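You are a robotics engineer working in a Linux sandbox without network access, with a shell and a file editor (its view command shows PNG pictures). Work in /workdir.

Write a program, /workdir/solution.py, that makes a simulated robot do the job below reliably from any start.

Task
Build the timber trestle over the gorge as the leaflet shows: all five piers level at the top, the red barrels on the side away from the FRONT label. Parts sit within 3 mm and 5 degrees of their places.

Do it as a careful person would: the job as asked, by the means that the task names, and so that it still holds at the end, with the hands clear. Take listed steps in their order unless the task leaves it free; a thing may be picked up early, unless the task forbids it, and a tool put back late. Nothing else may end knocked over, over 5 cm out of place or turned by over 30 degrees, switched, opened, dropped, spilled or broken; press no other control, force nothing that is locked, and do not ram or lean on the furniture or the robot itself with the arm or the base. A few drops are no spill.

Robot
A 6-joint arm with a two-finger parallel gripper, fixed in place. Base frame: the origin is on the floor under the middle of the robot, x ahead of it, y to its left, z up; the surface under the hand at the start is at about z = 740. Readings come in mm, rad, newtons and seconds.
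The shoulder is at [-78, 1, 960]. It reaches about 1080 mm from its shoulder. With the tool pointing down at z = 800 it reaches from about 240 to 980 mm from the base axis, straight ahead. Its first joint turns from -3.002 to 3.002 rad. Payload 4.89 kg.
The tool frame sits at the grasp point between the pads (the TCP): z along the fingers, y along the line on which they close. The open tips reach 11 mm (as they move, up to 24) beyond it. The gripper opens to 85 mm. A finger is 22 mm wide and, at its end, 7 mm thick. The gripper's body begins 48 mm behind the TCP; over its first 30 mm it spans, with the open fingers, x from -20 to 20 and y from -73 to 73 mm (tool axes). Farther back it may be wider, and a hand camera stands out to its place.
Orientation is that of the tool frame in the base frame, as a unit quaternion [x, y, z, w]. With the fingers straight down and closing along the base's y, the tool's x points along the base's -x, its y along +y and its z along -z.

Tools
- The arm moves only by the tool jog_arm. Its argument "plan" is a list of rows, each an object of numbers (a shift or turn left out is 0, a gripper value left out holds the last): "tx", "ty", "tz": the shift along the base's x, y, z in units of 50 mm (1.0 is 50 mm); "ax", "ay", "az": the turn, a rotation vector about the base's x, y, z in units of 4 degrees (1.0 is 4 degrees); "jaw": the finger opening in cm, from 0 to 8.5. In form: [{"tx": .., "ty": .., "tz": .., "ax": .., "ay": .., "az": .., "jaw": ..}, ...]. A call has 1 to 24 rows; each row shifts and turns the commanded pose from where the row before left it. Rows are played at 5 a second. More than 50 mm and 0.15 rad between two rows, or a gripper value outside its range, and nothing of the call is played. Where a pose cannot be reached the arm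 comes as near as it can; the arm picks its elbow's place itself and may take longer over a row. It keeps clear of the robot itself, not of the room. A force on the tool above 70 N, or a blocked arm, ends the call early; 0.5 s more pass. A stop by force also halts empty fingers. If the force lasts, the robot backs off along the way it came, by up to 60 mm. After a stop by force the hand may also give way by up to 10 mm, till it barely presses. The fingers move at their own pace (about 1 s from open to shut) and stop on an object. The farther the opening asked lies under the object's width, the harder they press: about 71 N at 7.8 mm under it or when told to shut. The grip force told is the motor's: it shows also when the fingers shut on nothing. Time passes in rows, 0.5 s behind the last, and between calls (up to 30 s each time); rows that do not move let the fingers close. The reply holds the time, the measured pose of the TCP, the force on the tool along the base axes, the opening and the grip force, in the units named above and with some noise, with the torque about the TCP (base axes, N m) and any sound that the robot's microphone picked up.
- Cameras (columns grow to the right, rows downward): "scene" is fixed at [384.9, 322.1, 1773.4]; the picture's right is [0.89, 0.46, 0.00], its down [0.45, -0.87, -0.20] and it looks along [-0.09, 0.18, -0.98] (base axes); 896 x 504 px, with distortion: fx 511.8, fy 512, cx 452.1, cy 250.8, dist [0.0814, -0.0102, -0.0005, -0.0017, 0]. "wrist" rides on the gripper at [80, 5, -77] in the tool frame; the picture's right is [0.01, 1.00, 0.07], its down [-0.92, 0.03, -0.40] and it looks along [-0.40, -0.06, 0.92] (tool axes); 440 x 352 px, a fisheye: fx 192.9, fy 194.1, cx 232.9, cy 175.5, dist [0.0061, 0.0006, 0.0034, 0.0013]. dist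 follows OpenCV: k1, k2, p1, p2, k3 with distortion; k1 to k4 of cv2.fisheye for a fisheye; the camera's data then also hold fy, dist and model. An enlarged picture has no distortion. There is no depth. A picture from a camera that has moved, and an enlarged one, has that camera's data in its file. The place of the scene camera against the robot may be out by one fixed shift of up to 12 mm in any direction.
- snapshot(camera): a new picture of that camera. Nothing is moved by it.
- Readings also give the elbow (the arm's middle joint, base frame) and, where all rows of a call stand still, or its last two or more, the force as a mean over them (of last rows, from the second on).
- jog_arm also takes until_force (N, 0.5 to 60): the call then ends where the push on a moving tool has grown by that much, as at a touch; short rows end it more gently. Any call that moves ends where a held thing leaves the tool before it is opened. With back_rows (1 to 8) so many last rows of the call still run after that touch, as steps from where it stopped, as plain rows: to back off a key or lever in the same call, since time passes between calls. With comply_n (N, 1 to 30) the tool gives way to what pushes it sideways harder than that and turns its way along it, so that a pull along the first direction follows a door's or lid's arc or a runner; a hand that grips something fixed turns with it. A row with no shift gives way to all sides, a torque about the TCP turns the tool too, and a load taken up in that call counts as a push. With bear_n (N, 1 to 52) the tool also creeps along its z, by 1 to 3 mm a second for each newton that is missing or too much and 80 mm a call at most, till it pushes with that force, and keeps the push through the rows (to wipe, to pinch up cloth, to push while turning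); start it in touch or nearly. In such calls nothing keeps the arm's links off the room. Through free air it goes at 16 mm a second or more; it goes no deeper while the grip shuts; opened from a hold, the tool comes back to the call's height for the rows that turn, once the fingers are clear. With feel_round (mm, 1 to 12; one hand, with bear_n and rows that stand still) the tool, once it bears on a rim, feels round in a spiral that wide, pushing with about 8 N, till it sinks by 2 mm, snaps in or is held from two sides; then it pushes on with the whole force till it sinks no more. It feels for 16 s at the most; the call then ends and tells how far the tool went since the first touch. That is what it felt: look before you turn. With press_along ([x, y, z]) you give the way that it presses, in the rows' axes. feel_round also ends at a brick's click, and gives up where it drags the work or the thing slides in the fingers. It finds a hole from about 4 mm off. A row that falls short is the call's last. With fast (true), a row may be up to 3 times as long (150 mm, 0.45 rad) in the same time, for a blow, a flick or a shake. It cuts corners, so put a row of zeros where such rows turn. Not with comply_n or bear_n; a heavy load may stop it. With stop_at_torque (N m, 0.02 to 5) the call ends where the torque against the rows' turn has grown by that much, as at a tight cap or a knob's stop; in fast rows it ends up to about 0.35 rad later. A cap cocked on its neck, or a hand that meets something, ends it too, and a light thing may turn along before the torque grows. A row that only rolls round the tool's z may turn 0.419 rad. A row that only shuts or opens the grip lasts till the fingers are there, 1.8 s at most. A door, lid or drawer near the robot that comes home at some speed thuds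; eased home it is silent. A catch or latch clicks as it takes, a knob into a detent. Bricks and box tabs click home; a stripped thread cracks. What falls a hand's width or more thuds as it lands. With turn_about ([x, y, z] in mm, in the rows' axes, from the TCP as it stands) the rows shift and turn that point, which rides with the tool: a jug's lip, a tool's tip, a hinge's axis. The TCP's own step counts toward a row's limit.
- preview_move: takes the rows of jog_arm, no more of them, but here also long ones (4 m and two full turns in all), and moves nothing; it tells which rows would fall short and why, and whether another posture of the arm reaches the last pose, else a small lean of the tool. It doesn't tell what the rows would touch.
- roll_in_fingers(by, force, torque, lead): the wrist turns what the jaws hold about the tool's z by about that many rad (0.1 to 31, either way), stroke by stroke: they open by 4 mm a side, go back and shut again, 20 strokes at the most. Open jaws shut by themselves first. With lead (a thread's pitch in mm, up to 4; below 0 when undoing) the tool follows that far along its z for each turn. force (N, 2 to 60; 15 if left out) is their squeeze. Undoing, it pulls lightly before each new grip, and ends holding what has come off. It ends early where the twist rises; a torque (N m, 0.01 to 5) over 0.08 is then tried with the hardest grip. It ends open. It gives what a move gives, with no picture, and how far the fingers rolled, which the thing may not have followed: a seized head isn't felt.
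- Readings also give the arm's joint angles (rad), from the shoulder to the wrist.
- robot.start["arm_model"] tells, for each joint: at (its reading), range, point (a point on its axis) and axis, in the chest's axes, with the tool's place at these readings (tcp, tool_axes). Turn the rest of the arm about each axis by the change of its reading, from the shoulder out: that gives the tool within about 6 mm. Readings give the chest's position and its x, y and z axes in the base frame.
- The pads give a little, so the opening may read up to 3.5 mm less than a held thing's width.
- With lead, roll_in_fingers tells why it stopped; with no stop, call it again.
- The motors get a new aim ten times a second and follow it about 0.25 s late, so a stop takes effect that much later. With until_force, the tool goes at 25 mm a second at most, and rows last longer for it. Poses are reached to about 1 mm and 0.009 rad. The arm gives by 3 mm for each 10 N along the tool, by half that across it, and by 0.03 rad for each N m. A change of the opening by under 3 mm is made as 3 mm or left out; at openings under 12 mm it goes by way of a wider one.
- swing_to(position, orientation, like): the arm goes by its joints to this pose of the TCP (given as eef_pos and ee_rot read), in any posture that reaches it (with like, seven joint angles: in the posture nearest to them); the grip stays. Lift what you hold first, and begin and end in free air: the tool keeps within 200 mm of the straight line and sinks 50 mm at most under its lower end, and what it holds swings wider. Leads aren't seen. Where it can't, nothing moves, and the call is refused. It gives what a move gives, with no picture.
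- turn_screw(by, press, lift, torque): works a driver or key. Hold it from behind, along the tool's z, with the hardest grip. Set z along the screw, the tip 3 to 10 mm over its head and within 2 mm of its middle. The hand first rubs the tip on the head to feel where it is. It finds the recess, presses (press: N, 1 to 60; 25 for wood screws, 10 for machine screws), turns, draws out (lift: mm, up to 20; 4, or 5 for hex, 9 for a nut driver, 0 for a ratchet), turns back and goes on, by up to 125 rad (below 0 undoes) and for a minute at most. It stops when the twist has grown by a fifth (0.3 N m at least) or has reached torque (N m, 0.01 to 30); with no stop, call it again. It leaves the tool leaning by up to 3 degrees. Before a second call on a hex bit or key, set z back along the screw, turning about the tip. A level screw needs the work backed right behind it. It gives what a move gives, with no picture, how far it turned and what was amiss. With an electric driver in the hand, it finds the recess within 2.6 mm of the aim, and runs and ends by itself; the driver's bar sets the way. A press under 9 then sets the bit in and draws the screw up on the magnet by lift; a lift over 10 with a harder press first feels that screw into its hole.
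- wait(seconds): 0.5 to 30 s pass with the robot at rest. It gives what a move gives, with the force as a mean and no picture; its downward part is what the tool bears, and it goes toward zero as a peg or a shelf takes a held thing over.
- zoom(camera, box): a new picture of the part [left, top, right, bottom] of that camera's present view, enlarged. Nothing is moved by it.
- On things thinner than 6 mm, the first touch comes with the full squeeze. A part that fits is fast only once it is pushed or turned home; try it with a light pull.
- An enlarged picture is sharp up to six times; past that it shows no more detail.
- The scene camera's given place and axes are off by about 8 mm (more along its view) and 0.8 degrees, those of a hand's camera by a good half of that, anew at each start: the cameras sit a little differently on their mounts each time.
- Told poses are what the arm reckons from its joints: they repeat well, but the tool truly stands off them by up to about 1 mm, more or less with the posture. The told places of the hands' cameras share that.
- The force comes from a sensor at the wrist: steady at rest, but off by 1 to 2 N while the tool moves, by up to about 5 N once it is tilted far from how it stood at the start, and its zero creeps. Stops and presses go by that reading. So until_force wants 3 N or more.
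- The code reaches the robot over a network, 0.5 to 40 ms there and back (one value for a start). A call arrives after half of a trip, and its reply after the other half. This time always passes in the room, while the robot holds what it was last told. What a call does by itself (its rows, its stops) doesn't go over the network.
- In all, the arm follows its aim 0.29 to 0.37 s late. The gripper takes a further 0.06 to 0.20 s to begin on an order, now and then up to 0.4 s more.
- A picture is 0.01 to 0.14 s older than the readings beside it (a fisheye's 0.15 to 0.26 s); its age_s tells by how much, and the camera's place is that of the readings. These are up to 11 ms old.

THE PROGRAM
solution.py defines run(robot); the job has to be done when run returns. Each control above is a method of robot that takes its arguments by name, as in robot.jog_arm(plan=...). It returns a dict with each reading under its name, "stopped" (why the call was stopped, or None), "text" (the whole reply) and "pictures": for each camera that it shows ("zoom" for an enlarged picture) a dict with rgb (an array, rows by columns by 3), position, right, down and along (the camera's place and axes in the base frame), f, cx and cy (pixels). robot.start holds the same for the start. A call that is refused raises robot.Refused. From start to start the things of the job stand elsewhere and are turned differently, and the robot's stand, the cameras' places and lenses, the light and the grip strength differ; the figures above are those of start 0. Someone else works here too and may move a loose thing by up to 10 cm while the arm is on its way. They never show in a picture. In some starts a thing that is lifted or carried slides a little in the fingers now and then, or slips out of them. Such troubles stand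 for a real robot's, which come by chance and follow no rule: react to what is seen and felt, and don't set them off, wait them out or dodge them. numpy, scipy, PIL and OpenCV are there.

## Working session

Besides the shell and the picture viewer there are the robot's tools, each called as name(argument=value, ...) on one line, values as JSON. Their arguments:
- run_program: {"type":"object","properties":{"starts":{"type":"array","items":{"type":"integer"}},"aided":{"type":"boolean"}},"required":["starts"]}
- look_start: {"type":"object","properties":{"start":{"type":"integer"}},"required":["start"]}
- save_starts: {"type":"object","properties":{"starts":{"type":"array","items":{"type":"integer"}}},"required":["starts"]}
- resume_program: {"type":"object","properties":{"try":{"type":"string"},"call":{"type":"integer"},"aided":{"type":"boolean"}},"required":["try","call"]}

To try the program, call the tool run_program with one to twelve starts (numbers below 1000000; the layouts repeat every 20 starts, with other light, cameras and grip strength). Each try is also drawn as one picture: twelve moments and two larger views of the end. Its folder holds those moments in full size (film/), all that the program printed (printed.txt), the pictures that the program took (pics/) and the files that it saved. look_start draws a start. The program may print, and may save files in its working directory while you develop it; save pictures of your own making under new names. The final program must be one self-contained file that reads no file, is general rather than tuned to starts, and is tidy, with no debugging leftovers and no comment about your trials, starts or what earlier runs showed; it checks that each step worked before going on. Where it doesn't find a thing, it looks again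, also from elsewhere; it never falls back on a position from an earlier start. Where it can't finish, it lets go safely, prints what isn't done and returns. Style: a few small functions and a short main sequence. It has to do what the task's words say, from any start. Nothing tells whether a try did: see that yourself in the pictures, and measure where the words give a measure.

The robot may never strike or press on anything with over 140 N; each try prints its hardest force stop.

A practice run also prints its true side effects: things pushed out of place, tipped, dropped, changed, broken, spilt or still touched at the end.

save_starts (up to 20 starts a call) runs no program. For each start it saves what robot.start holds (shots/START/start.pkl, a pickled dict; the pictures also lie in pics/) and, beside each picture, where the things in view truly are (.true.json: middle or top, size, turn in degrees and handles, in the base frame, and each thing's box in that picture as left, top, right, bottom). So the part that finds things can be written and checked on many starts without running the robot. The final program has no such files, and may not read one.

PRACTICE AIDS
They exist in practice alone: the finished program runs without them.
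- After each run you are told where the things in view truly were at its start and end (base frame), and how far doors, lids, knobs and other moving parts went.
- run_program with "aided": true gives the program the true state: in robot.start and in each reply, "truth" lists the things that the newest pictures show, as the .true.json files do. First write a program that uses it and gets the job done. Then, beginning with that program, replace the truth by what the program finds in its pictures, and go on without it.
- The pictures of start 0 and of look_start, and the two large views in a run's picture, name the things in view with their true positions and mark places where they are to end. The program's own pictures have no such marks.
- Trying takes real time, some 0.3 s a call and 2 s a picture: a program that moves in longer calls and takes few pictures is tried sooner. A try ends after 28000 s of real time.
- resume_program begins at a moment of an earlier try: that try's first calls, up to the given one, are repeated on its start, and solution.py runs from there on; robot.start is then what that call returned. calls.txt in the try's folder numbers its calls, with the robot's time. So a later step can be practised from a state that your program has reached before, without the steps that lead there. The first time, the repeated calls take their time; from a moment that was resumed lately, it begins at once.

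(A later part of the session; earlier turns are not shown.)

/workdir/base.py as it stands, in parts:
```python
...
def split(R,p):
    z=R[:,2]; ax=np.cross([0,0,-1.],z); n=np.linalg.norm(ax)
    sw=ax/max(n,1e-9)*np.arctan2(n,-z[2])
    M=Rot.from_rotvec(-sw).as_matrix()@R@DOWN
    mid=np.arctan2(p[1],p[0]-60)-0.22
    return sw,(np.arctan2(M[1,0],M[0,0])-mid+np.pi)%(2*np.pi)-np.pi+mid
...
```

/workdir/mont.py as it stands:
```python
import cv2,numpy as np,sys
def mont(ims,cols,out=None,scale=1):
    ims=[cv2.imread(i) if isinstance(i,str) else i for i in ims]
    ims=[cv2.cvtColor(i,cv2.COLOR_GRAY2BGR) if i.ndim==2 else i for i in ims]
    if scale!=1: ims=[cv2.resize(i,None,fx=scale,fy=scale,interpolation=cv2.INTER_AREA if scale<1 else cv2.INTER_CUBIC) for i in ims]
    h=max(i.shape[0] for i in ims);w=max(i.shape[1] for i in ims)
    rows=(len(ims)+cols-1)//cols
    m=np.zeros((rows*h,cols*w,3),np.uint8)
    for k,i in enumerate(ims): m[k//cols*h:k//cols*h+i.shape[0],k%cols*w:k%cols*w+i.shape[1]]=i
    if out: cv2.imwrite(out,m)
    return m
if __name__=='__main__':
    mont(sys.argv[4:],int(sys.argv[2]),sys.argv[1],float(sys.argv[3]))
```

View /workdir/v/a.png

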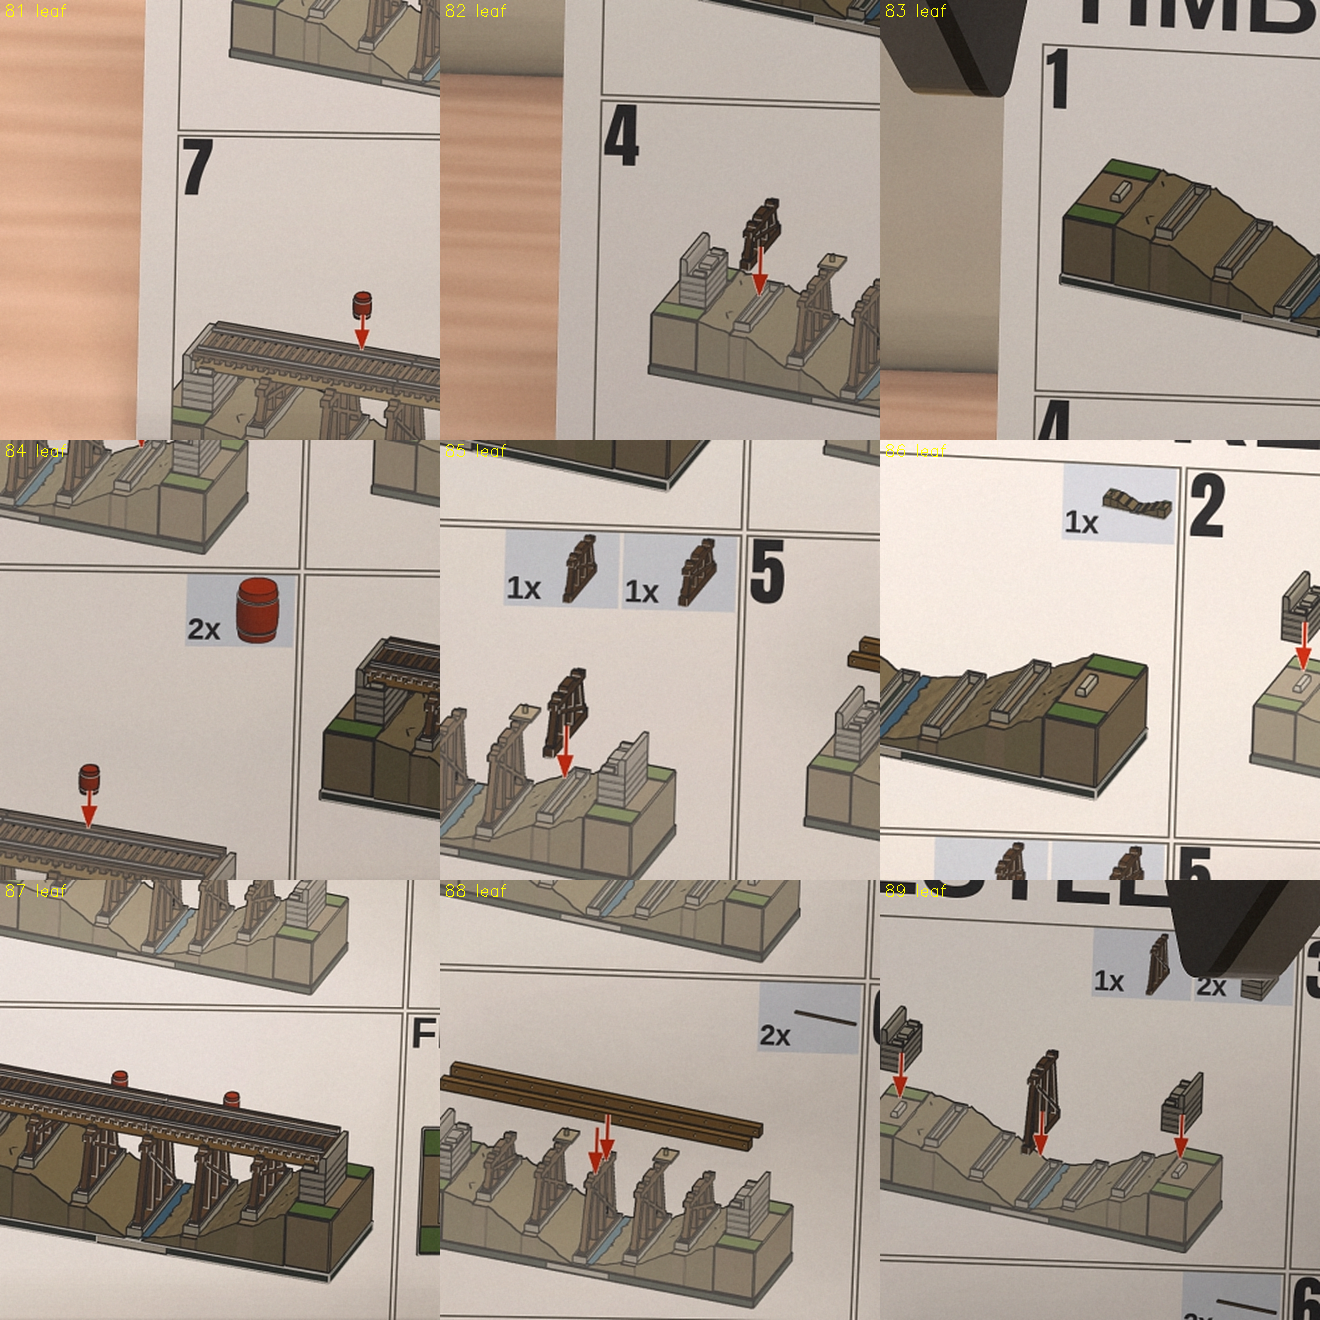

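View /workdir/v/b.png

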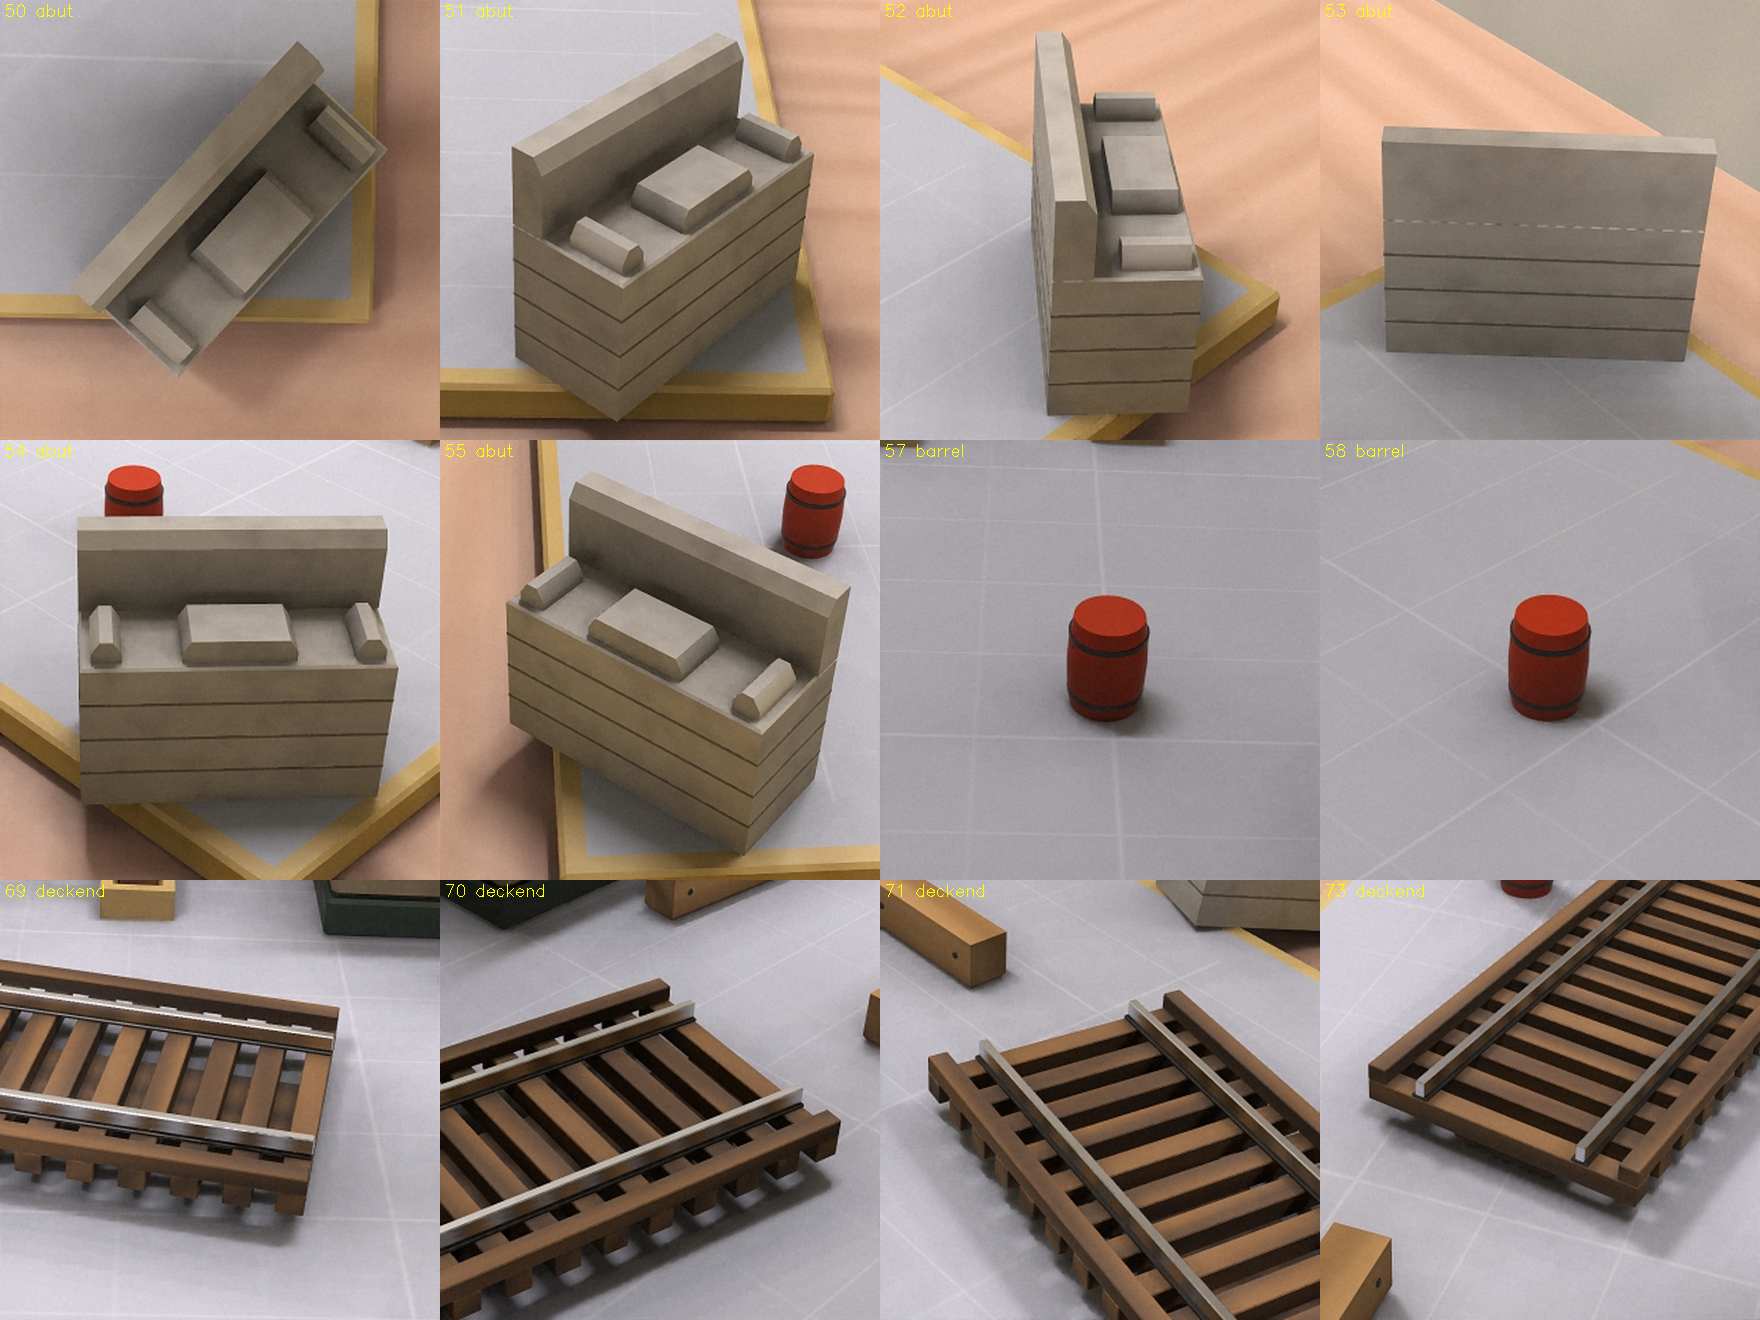

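View /workdir/v/c.png

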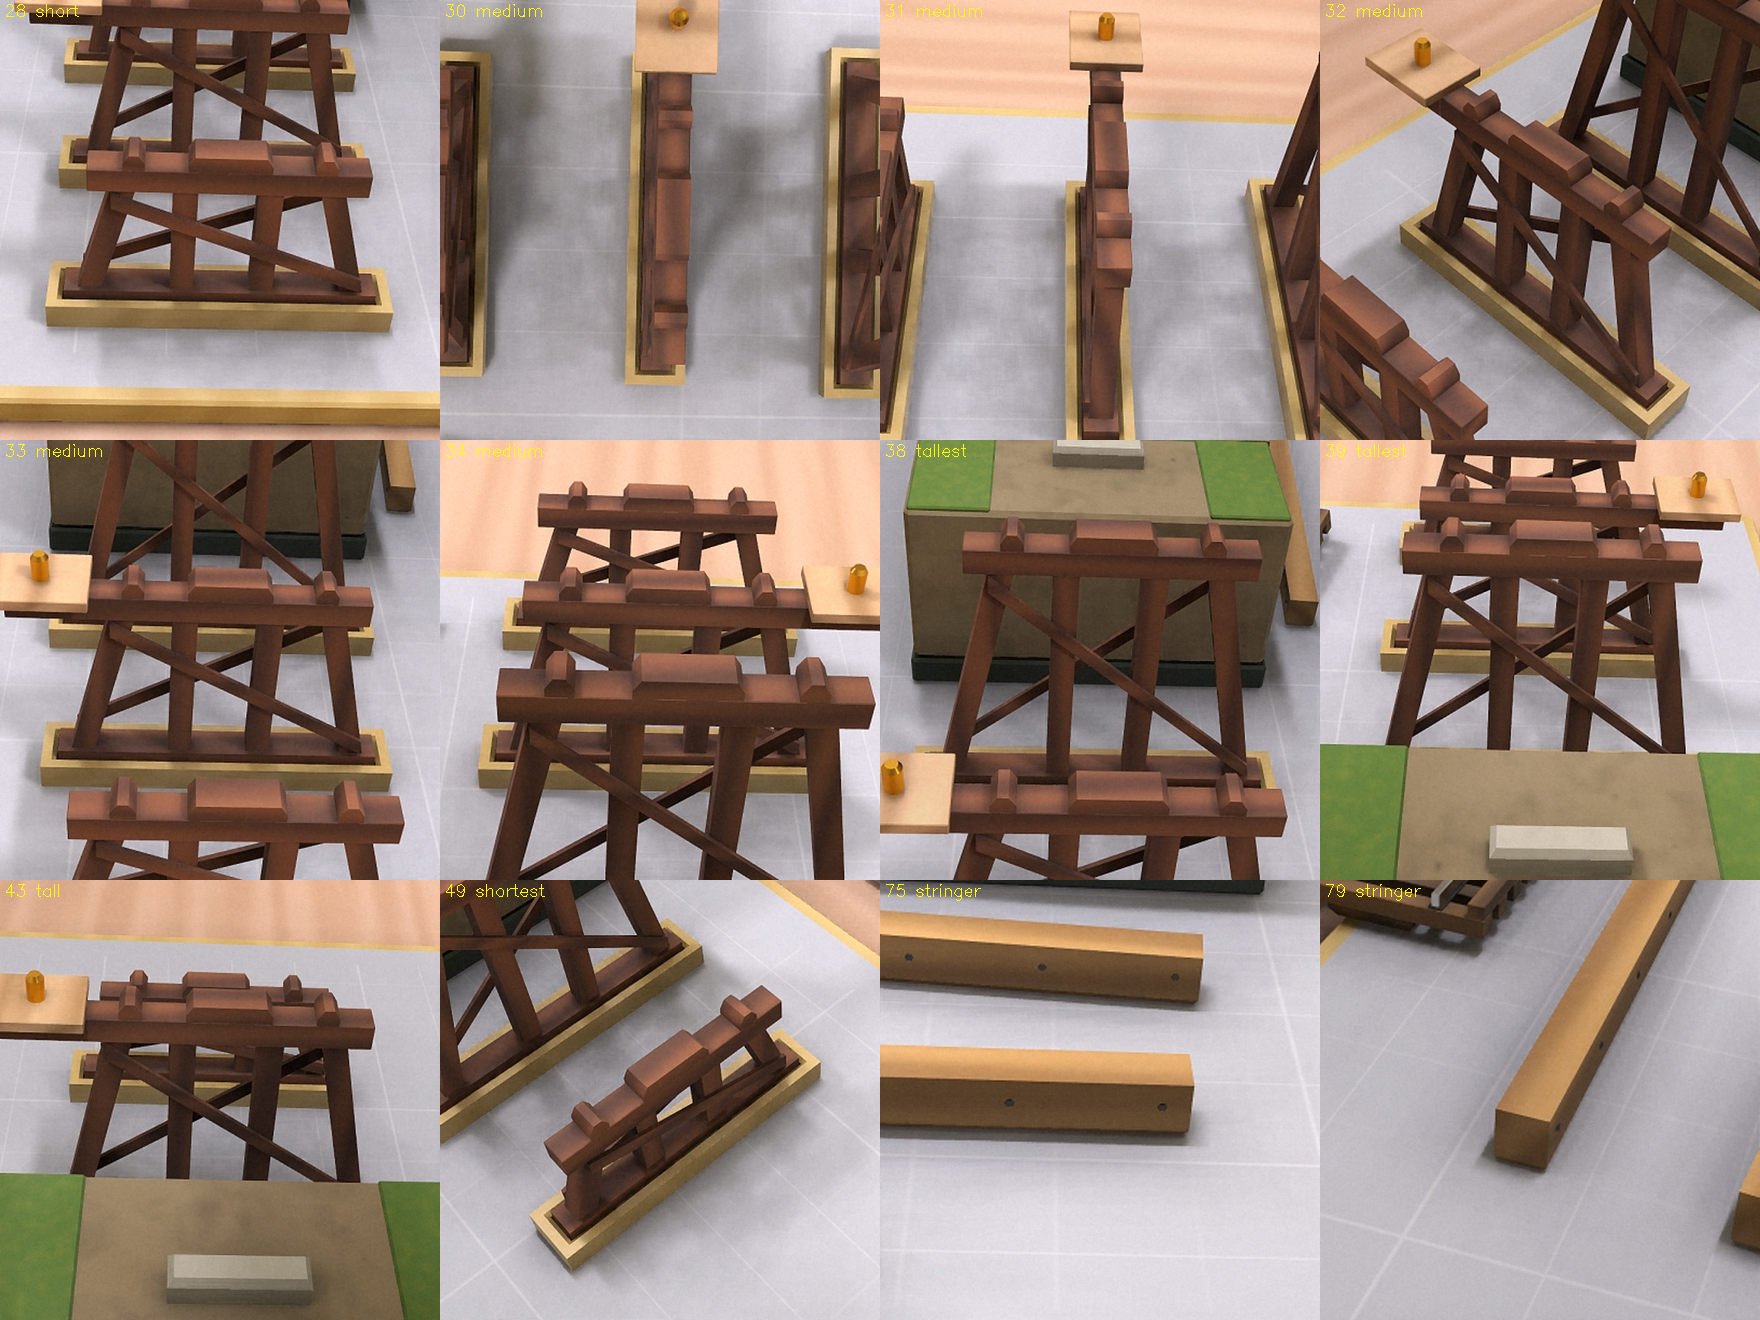

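```bash
cd /workdir; cat > geo.py <<'E'
"""offline: fit parametric shapes to many views"""
import numpy as np, cv2, pickle
from scipy.spatial import ConvexHull
from scipy.spatial.transform import Rotation as Rot
from mont import mont
def rz(a): return Rot.from_rotvec([0,0,a]).as_matrix()
def box(x0,x1,y0,y1,z0,z1): return np.array([[x,y,z] for x in(x0,x1) for y in(y0,y1) for z in(z0,z1)],float)
def rect(x0,x1,y0,y1,z): return np.array([[x,y,z] for x in(x0,x1) for y in(y0,y1)],float)
def hull(P):
    h=ConvexHull(P); E=[]
    for f,nb in enumerate(h.neighbors):
        for k,g in enumerate(nb):
            if g>f and h.equations[f,:3]@h.equations[g,:3]<0.9999:
                i,j=np.delete(h.simplices[f],k); E.append((i,j,h.equations[f,:3],h.equations[g,:3]))
    return np.unique(np.round(h.equations,5),axis=0),E
def inside(planes,Q): return np.any([(Q@p[:,:3].T+p[:,3]<0).all(1) for p in planes],0)
def blocked(planes,Q,c):
    out=np.zeros(len(Q),bool); D=c-Q; D/=np.linalg.norm(D,axis=1)[:,None]
    for p in planes:
        num=-(Q@p[:,:3].T+p[:,3]+0.05); den=D@p[:,:3].T; den[abs(den)<1e-9]=1e-9; t=num/den
        lo=np.where(den<0,t,0.3).max(1); hi=np.where(den>0,t,1e4).min(1); out|=np.maximum(lo,.3)<hi
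    return out
def samples(pieces,step,hidden=0):
    H=[hull(p) for p in pieces]; planes=[h[0] for h in H]; off=0; S=[]
    for P,(pl,E) in list(zip(pieces,H))[:len(pieces)-hidden]:
        for i,j,n1,n2 in E:
            L=np.linalg.norm(P[i]-P[j])
            if L<1.5: continue
            n=max(1,int(L/step))
            for t in (np.arange(n)+.5)/n: S.append((off+i,off+j,t,*n1,*n2))
        off+=len(P)
    S=np.array(S); V=np.vstack(pieces); i,j=S[:,:2].T.astype(int); X=V[i]+(V[j]-V[i])*S[:,2:3]; n1,n2=S[:,3:6],S[:,6:9]
    ok=~(inside(planes,X+.1*n1-.02*n2)|inside(planes,X+.1*n2-.02*n1))
    return S[ok],planes
def camera(l,P,k):
    c=l['pic']; A=np.array([c['right'],c['down'],c['along']]); u,_,vt=np.linalg.svd(A); A=u@vt
    pre='h' if l['cam']=='wrist' else 's'
    o=c['position']+A.T@np.array([P[pre+a] for a in 'xyz'])+np.array([P.get(f'v{k}{a}',0) for a in 'xyz'])
    A=Rot.from_rotvec(np.radians([P[pre+a] for a in 'abc'])).as_matrix()@A
    return A,o,c['f']*(1+P.get(pre+'f',0)/100),np.array([c['cx'],c['cy']])+P.get('pp',0)
def proj(cam,X):
    A,o,f,c=cam; v=(X-o)@A.T; return v[:,:2]/v[:,2:]*f+c
def fit(L,idx,shape,P,free,sig=(6,4,2.5,1.5,1,1),step=2,hidden=0,viewsd=0.3,quiet=False):
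    P=dict(P); free=dict(free)
    for k in idx:
        for a in 'xyz':
            P.setdefault(f'v{k}{a}',0.)
            if viewsd: free[f'v{k}{a}']=viewsd
    names=list(free); x0=np.array([0 if (n[0]=='v' and n[1].isdigit()) else P[n] for n in names],float); sd=np.array([free[n] for n in names],float)
    for s in sig:
        pieces=shape(P); S,planes=samples(pieces,step,hidden); i,j=S[:,:2].T.astype(int)
        pts=lambda V: V[i]+(V[j]-V[i])*S[:,2:3]
        V=np.vstack(pieces); X=pts(V); T=V[j]-V[i]; T/=np.linalg.norm(T,axis=1)[:,None]
        Xd={}
        for n in names:
            if not(n[0]=='v' and n[1].isdigit()): Xd[n]=pts(np.vstack(shape({**P,n:P[n]+.01})))
        Js=[];Ds=[];As=[]
        for k in idx:
            cam=camera(L[k],P,k); im=cv2.GaussianBlur(np.sqrt(L[k]['pic']['rgb'].astype(np.float32)*128),(0,0),.7)
            u=proj(cam,X); D=cam[1]-X; f1=(D*S[:,3:6]).sum(1)>0; f2=(D*S[:,6:9]).sum(1)>0
            ok=((f1^f2)|(f1&f2&((S[:,3:6]*S[:,6:9]).sum(1)<.87)))&(u>3).all(1)&(u<np.array(im.shape[1::-1])-4).all(1)
            ok[ok]=~blocked(planes,X[ok],cam[1])
            if not ok.any(): continue
            u=u[ok]; t=proj(cam,X[ok]+T[ok]*.1)-u; t/=np.linalg.norm(t,axis=1)[:,None]; nr=t[:,::-1]*[1,-1]
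            r=int(3*s)+2; ss=np.arange(-r,r+1)
            prof=0
            for a in(-2,-1,0,1,2):
                q=(u[:,None]+ss[None,:,None]*nr[:,None]+a*t[:,None]).astype(np.float32); prof=prof+cv2.remap(im,q[...,0],q[...,1],cv2.INTER_LINEAR,borderMode=cv2.BORDER_REPLICATE)/5
            g=np.linalg.norm(prof[:,2:]-prof[:,:-2],axis=2); a,b,c=g[:,:-2],g[:,1:-1],g[:,2:]
            pk=(b>a)&(b>=c); d=ss[2:-2]+np.where(pk,.5*(a-c)/np.minimum(a-2*b+c,-1e-6),0)
            J=np.zeros((len(u),len(names)))
            for m,n in enumerate(names):
                if n in Xd or n.startswith(f'v{k}') and len(n)==len(f'v{k}')+1:
                    J[:,m]=((proj(camera(L[k],{**P,n:P[n]+.01},k),Xd.get(n,X)[ok])-u)*nr).sum(1)/.01
            Js.append(J);Ds.append(d);As.append(pk*b*b/(b*b+15**2))
        J=np.vstack(Js);D=np.vstack(Ds);A=np.vstack(As); x=np.array([P[n] for n in names],float); dx=np.zeros(len(names))
        for it in range(12):
            w=A*np.exp(-.5*((D-(J@dx)[:,None])/s)**2); W=w.sum(1); tg=(w*D).sum(1)/(W+1e-9); wt=W/(W+.3)/s**2/4
            H=J.T@(J*wt[:,None])+np.diag(sd**-2); dx=np.linalg.solve(H,J.T@(wt*tg)+(x0-x)/sd**2)
        for n,v in zip(names,x+dx): P[n]=float(v)
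    e=np.sqrt(np.diag(np.linalg.inv(H)))
    if not quiet: print('n',len(J),'support %.2f'%np.minimum(W,1).mean(),'rms %.2f'%np.sqrt((wt*(tg-J@dx)**2).sum()/wt.sum()),' '.join(f'{n}={P[n]:.2f}' for n,ee in zip(names,e) if not(n[0]=='v' and n[1].isdigit())),'| view rms',np.round(np.std([[P[f'v{k}{a}'] for a in 'xyz'] for k in idx],0),2))
    return P
def draw(L,idx,shape,P,out='v/a.png',cols=4,hidden=0,step=1,z=1):
    pieces=shape(P); S,planes=samples(pieces,step,hidden); i,j=S[:,:2].T.astype(int); V=np.vstack(pieces); X=V[i]+(V[j]-V[i])*S[:,2:3]; ims=[]
    for k in idx:
        cam=camera(L[k],P,k); im=cv2.resize(L[k]['pic']['rgb'][:,:,::-1].copy(),None,fx=z,fy=z,interpolation=cv2.INTER_CUBIC); D=cam[1]-X; f1=(D*S[:,3:6]).sum(1)>0; f2=(D*S[:,6:9]).sum(1)>0
        ok=(f1^f2)|(f1&f2&((S[:,3:6]*S[:,6:9]).sum(1)<.87)); ok[ok]=~blocked(planes,X[ok],cam[1])
        for u in np.round((proj(cam,X[ok])+.5)*z-.5).astype(int):
            if 0<=u[0]<im.shape[1] and 0<=u[1]<im.shape[0]: im[u[1],u[0]]=(255,255,0) if im[u[1],u[0]].sum()<380 else (200,0,160)
        ims.append(im[::-1,::-1].copy() if L[k]['cam']=='wrist' else im)
    mont(ims,cols,out); return ims
def place(pieces,P,pre):
    R=Rot.from_rotvec(np.radians([P.get(pre+'a',0),P.get(pre+'b',0),0])).as_matrix()@rz(np.radians(P[pre+'c']))
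    return [p@R.T+[P[pre+a] for a in 'xyz'] for p in pieces]
E
cat > g1.py <<'E'
from geo import *
L=pickle.load(open('runs/006_start0/log.pkl','rb'))
def frame(x,w,l,z,t,h):
    return [box(x-w,x-w+t,-l,l,z-h,z),box(x+w-t,x+w,-l,l,z-h,z),box(x-w+t,x+w-t,-l,-l+t,z-h,z),box(x-w+t,x+w-t,l-t,l,z-h,z)]
def gorge(P):
    o=[];hid=[]
    for k in range(5):
        o+=frame(P[f'x{k}'],P['w'],P[f'l{k}'],P[f'z{k}'],P['t'],6)
        hid.append(box(P[f'x{k}']-12,P[f'x{k}']+12,-54,54,0,P[f'z{k}']-3))
    for s in(-1,1):
        x=s*P['kx']; c=P['kc']
        o.append(np.vstack([box(x-P['kw'],x+P['kw'],-P['kl'],P['kl'],P['ez']-1,P['kz']-c),rect(x-P['kw']+c,x+P['kw']-c,-P['kl']+c,P['kl']-c,P['kz'])]))
        o.append(box(s*P['ei'],s*P['ex'],-P['ey'],P['ey'],6,P['ez']))
    return place(o+hid+[box(-190,190,-55,55,0,7)],P,'g')
if __name__=='__main__':
    P=dict(hx=0,hy=0,hz=0,ha=0,hb=0,hc=0,gx=196,gy=669,gz=749,gc=11.3,w=8,t=2.5,kx=161,kc=1,kw=3.5,kl=12,ez=64.5,kz=68.5,ei=146,ex=189,ey=54,hf=0,pp=0)
    for k,(z,l) in enumerate(((60,43),(37,46),(14,49.5),(26,48),(49,44.5))): P[f'x{k}']=55*(k-2);P[f'z{k}']=z;P[f'l{k}']=l
    pickle.dump(P,open('P.pkl','wb'))
    draw(L,[0,2,4,6,8,10,12,24],gorge,P,hidden=6)
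E
python3 g1.py
```

```text
(no output)
```

View /workdir/v/a.png

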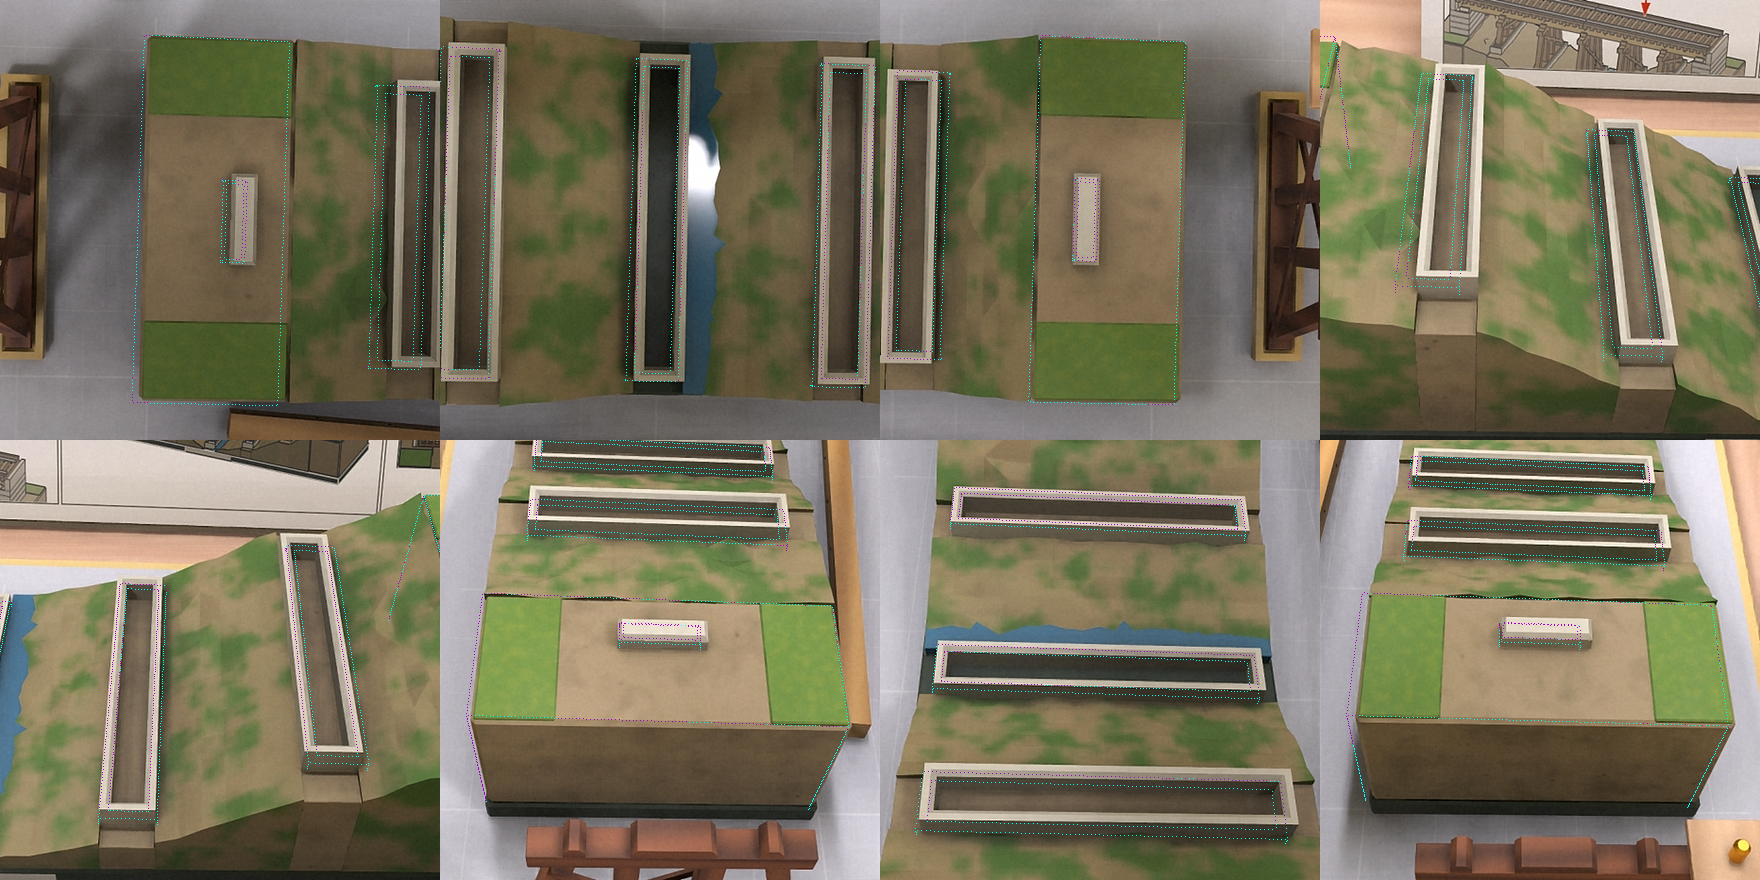

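```bash
cd /workdir; cat > g2.py <<'E'
from g1 import *
P=pickle.load(open('P.pkl','rb'))
for k in range(5): P[f'x{k}']=52.7*(k-2); P[f'z{k}']+=1
P.update(kx=159.5,ex=188,ei=144.5,t=1.7,w=7.8)
idx=list(range(25))
pose=dict(hx=5,hy=5,hz=5,ha=.6,hb=.6,hc=.6,gx=2,gy=2,gz=2,gc=1)
P=fit(L,idx,gorge,P,pose,sig=(10,8,6,4,3),hidden=6,viewsd=0,step=3)
del pose['gz']
sh={n:2 for n in 'w t kx kw kl ez kz ei ex ey x0 x1 x3 x4 z0 z1 z2 z3 z4 l0 l1 l2 l3 l4'.split()}
P=fit(L,idx,gorge,P,{**pose,**sh,'t':.01},sig=(5,4,3,2,1.5),hidden=6,viewsd=0,step=3)
P=fit(L,idx,gorge,P,{**pose,**sh,'kc':1},sig=(2,1.5,1,1),hidden=6,step=3)
pickle.dump(P,open('P2.pkl','wb'))
print(np.round([[P[f'v{k}{a}'] for a in 'xyz'] for k in idx],2).T)
Q=fit(L,idx,gorge,P,{**pose,**sh,'hf':2,'pp':1},sig=(2,1.5,1,1),hidden=6,step=3)
draw(L,[0,2,6,12],gorge,P,hidden=6,z=1.5,cols=2)
E
time python3 g2.py
```

```text
n 8340 support 0.82 rms 1.38 hx=0.70 hy=2.34 hz=0.78 ha=-0.55 hb=-0.13 hc=-0.56 gx=195.81 gy=669.55 gz=750.25 gc=11.39 | view rms [0. 0. 0.]
n 8184 support 0.71 rms 0.74 hx=1.96 hy=-1.52 hz=1.99 ha=0.23 hb=0.09 hc=-0.56 gx=195.56 gy=669.54 gc=11.39 w=7.55 t=1.72 kx=159.56 kw=3.79 kl=13.25 ez=61.16 kz=66.81 ei=145.48 ex=188.45 ey=53.71 x0=-106.40 x1=-53.18 x3=53.25 x4=106.45 z0=62.14 z1=39.27 z2=16.41 z3=27.82 z4=50.78 l0=42.94 l1=46.16 l2=49.37 l3=47.75 l4=44.53 | view rms [0. 0. 0.]
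n 8176 support 0.74 rms 0.36 hx=1.75 hy=-1.59 hz=1.82 ha=0.27 hb=0.06 hc=-0.61 gx=195.68 gy=669.49 gc=11.36 w=7.64 t=1.85 kx=159.61 kw=3.86 kl=13.33 ez=61.27 kz=67.21 ei=145.65 ex=188.76 ey=53.73 x0=-106.45 x1=-53.21 x3=53.22 x4=106.40 z0=62.15 z1=39.38 z2=16.73 z3=28.04 z4=50.81 l0=42.99 l1=46.20 l2=49.38 l3=47.80 l4=44.61 kc=1.19 | view rms [0.23 0.23 0.17]
[[-0.14  0.58 -0.11 -0.08 -0.46 -0.14 -0.15  0.02 -0.01  0.02  0.03  0.03
   0.17 -0.16  0.19  0.15 -0.6   0.05 -0.08  0.11  0.01  0.24 -0.06  0.26
   0.13]
 [-0.    0.01  0.03  0.03  0.66  0.32  0.03  0.19 -0.02 -0.18 -0.27 -0.03
   0.09  0.38 -0.37  0.11 -0.1   0.02 -0.15 -0.41 -0.29  0.06  0.02 -0.16
   0.04]
 [ 0.07  0.04  0.18  0.07  0.05  0.04 -0.15  0.17 -0.26 -0.4   0.09 -0.12
   0.24  0.07  0.27 -0.12  0.07 -0.02  0.11 -0.05  0.23 -0.41 -0.1  -0.08
  -0.03]]
n 8174 support 0.74 rms 0.36 hx=1.75 hy=-1.76 hz=0.57 ha=0.28 hb=0.08 hc=-0.61 gx=195.68 gy=669.48 gc=11.36 w=7.64 t=1.85 kx=159.61 kw=3.86 kl=13.34 ez=61.26 kz=67.22 ei=145.63 ex=188.75 ey=53.72 x0=-106.45 x1=-53.20 x3=53.23 x4=106.41 z0=62.14 z1=39.36 z2=16.71 z3=27.99 z4=50.76 l0=43.00 l1=46.20 l2=49.36 l3=47.79 l4=44.61 hf=0.50 pp=-0.37 | view rms [0.23 0.23 0.17]
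real	0m3.859s
user	0m5.798s
sys	0m0.108s
```

View /workdir/v/a.png

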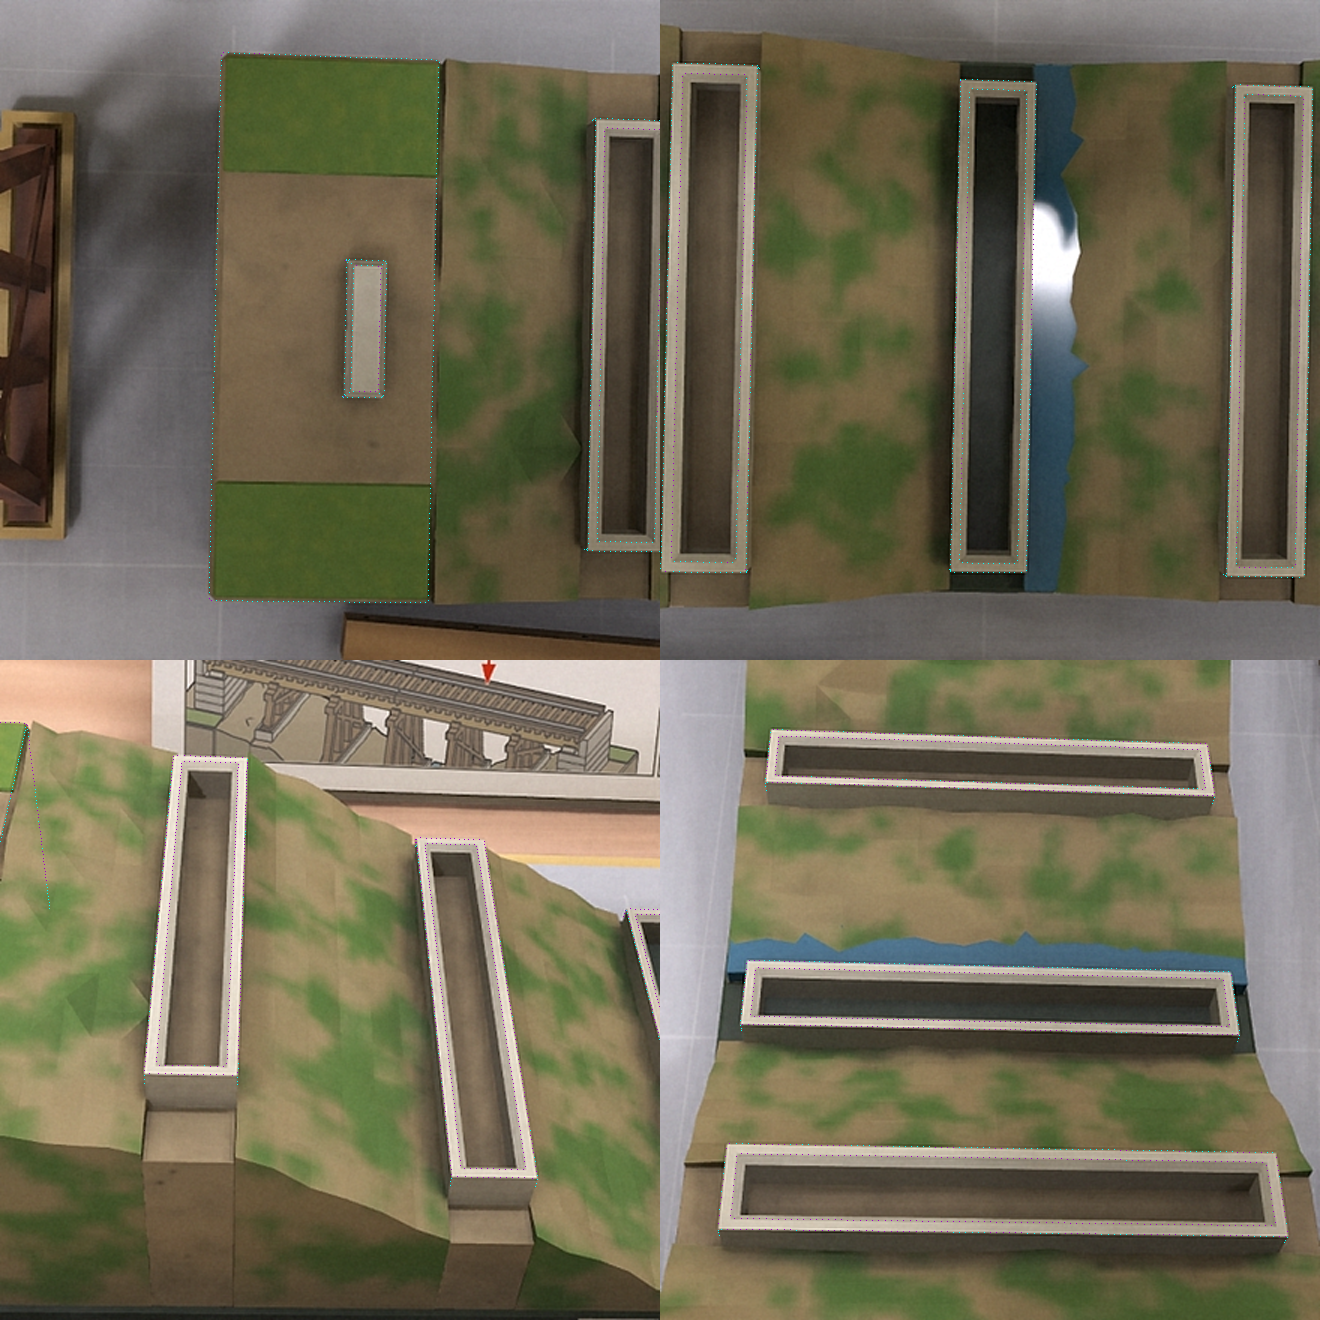

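```bash
cd /workdir; cat > g3.py <<'E'
from g1 import *
P=pickle.load(open('P2.pkl','rb')); P['pp']=-.5
S=.95
def sc(o): return [p*S for p in o]
def prism_x(yz,x0,x1): return np.array([[x,y,z] for x in(x0,x1) for y,z in yz],float)
def prism_y(xz,y0,y1): return np.array([[x,y,z] for y in(y0,y1) for x,z in xz],float)
def socket(x,l,z,P):
    w,t,c,cz=P['w'],P['t'],P['c'],P['cz']; o=[]
    prof=[(0,z-P['sh']),(0,z),(t,z),(t+c,z-cz),(t+c,z-P['sh'])]
    for s in(-1,1):
        o.append(np.array([[x+s*(w-d),e*(l-d),h] for d,h in prof for e in(-1,1)]))
        o.append(np.array([[x+e*(w-d),s*(l-d),h] for d,h in prof for e in(-1,1)]))
    return o
def gorge2(P):
    o=[];hid=[]
    for k,n in enumerate((0,2,4,3,1)):
        z=P['z0']-12*n
        o+=socket(56*(k-2),P['l0']+1.68*n,z,P); hid.append(box(56*(k-2)-12,56*(k-2)+12,-56,56,0,z-P['sh']))
    for s in(-1,1):
        x=s*168; c=P['kc']
        o.append(np.vstack([box(x-P['kw'],x+P['kw'],-P['kl'],P['kl'],P['ez']-1,P['kz']-c),rect(x-P['kw']+c,x+P['kw']-c,-P['kl']+c,P['kl']-c,P['kz'])]))
        o.append(box(s*P['ei'],s*P['ex'],-P['ey'],P['ey'],6,P['ez']))
    o.append(box(-P['bx'],P['bx'],-P['by'],P['by'],P['b0'],P['bz']))
    return place([p*P['S']/100 for p in o+hid],P,'g')
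P.update(S=95,w=8,t=1.9,c=1.2,cz=1.2,sh=8,z0=65.4,l0=45.2,kc=1.2,kw=4,kl=14,ez=64.4,kz=70.6,ei=153.3,ex=198.6,ey=56.5,bx=200,by=58,bz=8,b0=-1)
idx=list(range(25)); pose=dict(hx=5,hy=5,hz=5,ha=.6,hb=.6,hc=.6,gx=2,gy=2,gc=1)
P=fit(L,idx,gorge2,P,{**pose,**{n:1 for n in 'S w t c cz z0 l0 kc kw kl ez kz ei ex ey bx by bz b0'.split()}},sig=(3,2,1.5,1,1),hidden=5,step=3)
def lug(y0,y1,x,z,P):
    h,c=P['lh'],P['lc']; return prism_x([(y0,z),(y1,z),(y0,z+h-P['lcz']),(y1,z+h-P['lcz']),(y0+c,z+h),(y1-c,z+h)],-x,x)
def pier(P,n,plat):
    H=P['H0']+12*n; b=P['b0_']+1.68*n; t=P['th']; o=[]
    o.append(box(-t,t,-P['cap'],P['cape'] if plat else P['cap'],H-P['caph'],H))
    o.append(box(-P['st'],P['st'],-b,b,0,P['sill']))
    o+=[lug(-P['l1'],P['l1'],P['lt'],H,P),lug(P['l2'],P['l3'],P['lt'],H,P),lug(-P['l3'],-P['l2'],P['lt'],H,P)]
    for s in(-1,1):
        for top,bot in((P['ot'],P['ob']+1.68*n),(P['it'],P['ib']+P['is']*n)):
            w=P['pw']; o.append(prism_x([(s*top-w,H-P['caph']),(s*top+w,H-P['caph']),(s*bot-w,P['sill']),(s*bot+w,P['sill'])],-P['pt'],P['pt']))
    for s in(-1,1):
        a=np.array([-s*P['bt'],H-P['btz']]);e=np.array([s*(P['bb']+1.68*n),P['bbz']]); d=(e-a)/np.linalg.norm(e-a); nn=d[::-1]*[1,-1]*P['bw']
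        o.append(prism_x([a+nn,a-nn,e+nn,e-nn],s*P['pt'],s*P['bx_']))
    if plat:
        o.append(box(-P['px'],P['px'],P['p0'],P['p1'],H,H+P['ph']))
        an=np.arange(12)*np.pi/6
        o.append(np.array([[r*np.cos(a),P['pin']+r*np.sin(a),z] for a in an for r,z in((P['pr'],H),(P['pr'],H+P['pinh']-1.2),(P['pr']-1,H+P['pinh']))]))
    return o
PI=(('A',-347,1,0),('B',-290,2,1),('C',-233,4,0),('D',232,3,1),('E',289,0,0))
def piers(P):
    o=[]
    for nm,x,n,pl in PI:
        P=dict(P); P[nm+'z']=P['Z']
        o+=place(sc(pier(P,n,pl)),P,nm)
    for nm,x,n,pl in PI:
        o+=place(sc(frame(P[nm+'h'],P['hw'],P['hl']+1.68*n,P['hz_'],P['ht'],6)),P,'g')
    return o+place([box(-189,189,-54,54,0,61)],P,'g')
sh=dict(H0=40,b0_=41.5,th=4.5,st=4.5,cap=36,cape=55,caph=7,sill=8,l1=10.3,l2=21.7,l3=26.7,lt=4.5,lh=4.4,lc=1.5,lcz=2,ot=27,ob=33.5,it=9.5,ib=11,pw=3,pt=3,bt=28,btz=11,bb=34,bbz=11,bw=1.7,bx_=4.3,px=10,p0=36,p1=59,ph=2,pin=48,pr=2,pinh=9.7,hw=8,hl=45.2,hz_=6,ht=2); sh['is']=.4
P.update(sh); P['Z']=P['gz']+P['b0']*S
for nm,x,n,pl in PI:
    p=rz(np.radians(P['gc']))@[x,0,0]; P.update({nm+'x':P['gx']+p[0],nm+'y':P['gy']+p[1],nm+'c':P['gc'],nm+'h':x/S})
idx=[i for i in range(25,50) if i!=45]
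po={nm+a:2 for nm in 'ABCDE' for a in 'xych'}
P=fit(L,idx,piers,P,{**po,'H0':2},sig=(6,4,3),hidden=1,viewsd=0)
P=fit(L,idx,piers,P,{**po,**{n:1.5 for n in sh}},sig=(5,4,3,2,1.5,1,1),hidden=1)
print('Z',P['Z'],[(rz(-np.radians(P['gc']))@[P[n+'x']-P['gx'],P[n+'y']-P['gy'],0]/S).round(1) for n in 'ABCDE'])
pickle.dump(P,open('P3.pkl','wb'))
draw(L,[28,32,38,49],piers,P,hidden=1,z=1.5,cols=2)
E
time python3 g3.py
```

```text
n 10528 support 0.64 rms 0.70 hx=1.92 hy=-1.56 hz=1.76 ha=0.24 hb=0.13 hc=-0.60 gx=195.67 gy=669.52 gc=11.36 S=95.02 w=8.04 t=3.31 c=-0.05 cz=0.71 z0=64.94 l0=45.27 kc=0.00 kw=4.02 kl=14.01 ez=64.57 kz=69.29 ei=153.26 ex=198.64 ey=56.56 bx=199.83 by=57.94 bz=9.59 b0=-1.15 | view rms [0.24 0.23 0.19]
n 29643 support 0.68 rms 1.62 Ax=-144.23 Ay=601.04 Ac=11.32 Ah=-363.64 Bx=-88.26 By=612.25 Bc=11.36 Bh=-304.64 Cx=-32.40 Cy=623.57 Cc=11.36 Ch=-242.29 Dx=423.65 Dy=715.31 Dc=11.27 Dh=246.55 Ex=479.44 Ey=726.55 Ec=11.38 Eh=307.13 H0=39.82 | view rms [0. 0. 0.]
n 30529 support 0.62 rms 0.47 Ax=-144.18 Ay=601.14 Ac=11.36 Ah=-364.89 Bx=-88.16 By=612.45 Bc=11.36 Bh=-304.77 Cx=-32.13 Cy=623.78 Cc=11.38 Ch=-244.60 Dx=423.67 Dy=715.34 Dc=11.40 Dh=244.89 Ex=479.72 Ey=726.63 Ec=11.42 Eh=305.00 H0=39.27 b0_=41.82 th=4.02 st=4.57 cap=36.09 cape=55.97 caph=6.74 sill=9.31 l1=10.66 l2=21.41 l3=27.18 lt=4.04 lh=4.65 lc=1.63 lcz=3.05 ot=27.01 ob=34.71 it=11.05 ib=10.99 pw=3.25 pt=3.19 bt=30.10 btz=9.87 bb=36.69 bbz=12.87 bw=1.85 bx_=4.47 px=9.97 p0=35.07 p1=59.19 ph=2.98 pin=47.13 pr=2.19 pinh=9.70 hw=6.04 hl=43.45 hz_=6.26 ht=0.08 is=0.01 | view rms [0.25 0.31 0.24]
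Z 749.1608769453615 [array([-3.649e+02, -1.000e-01,  0.000e+00]), array([-304.7,   -0. ,    0. ]), array([-244.6,    0. ,    0. ]), array([244.8,  -0. ,   0. ]), array([305.,   0.,   0.])]
real	0m11.749s
user	0m16.358s
sys	0m0.231s
```

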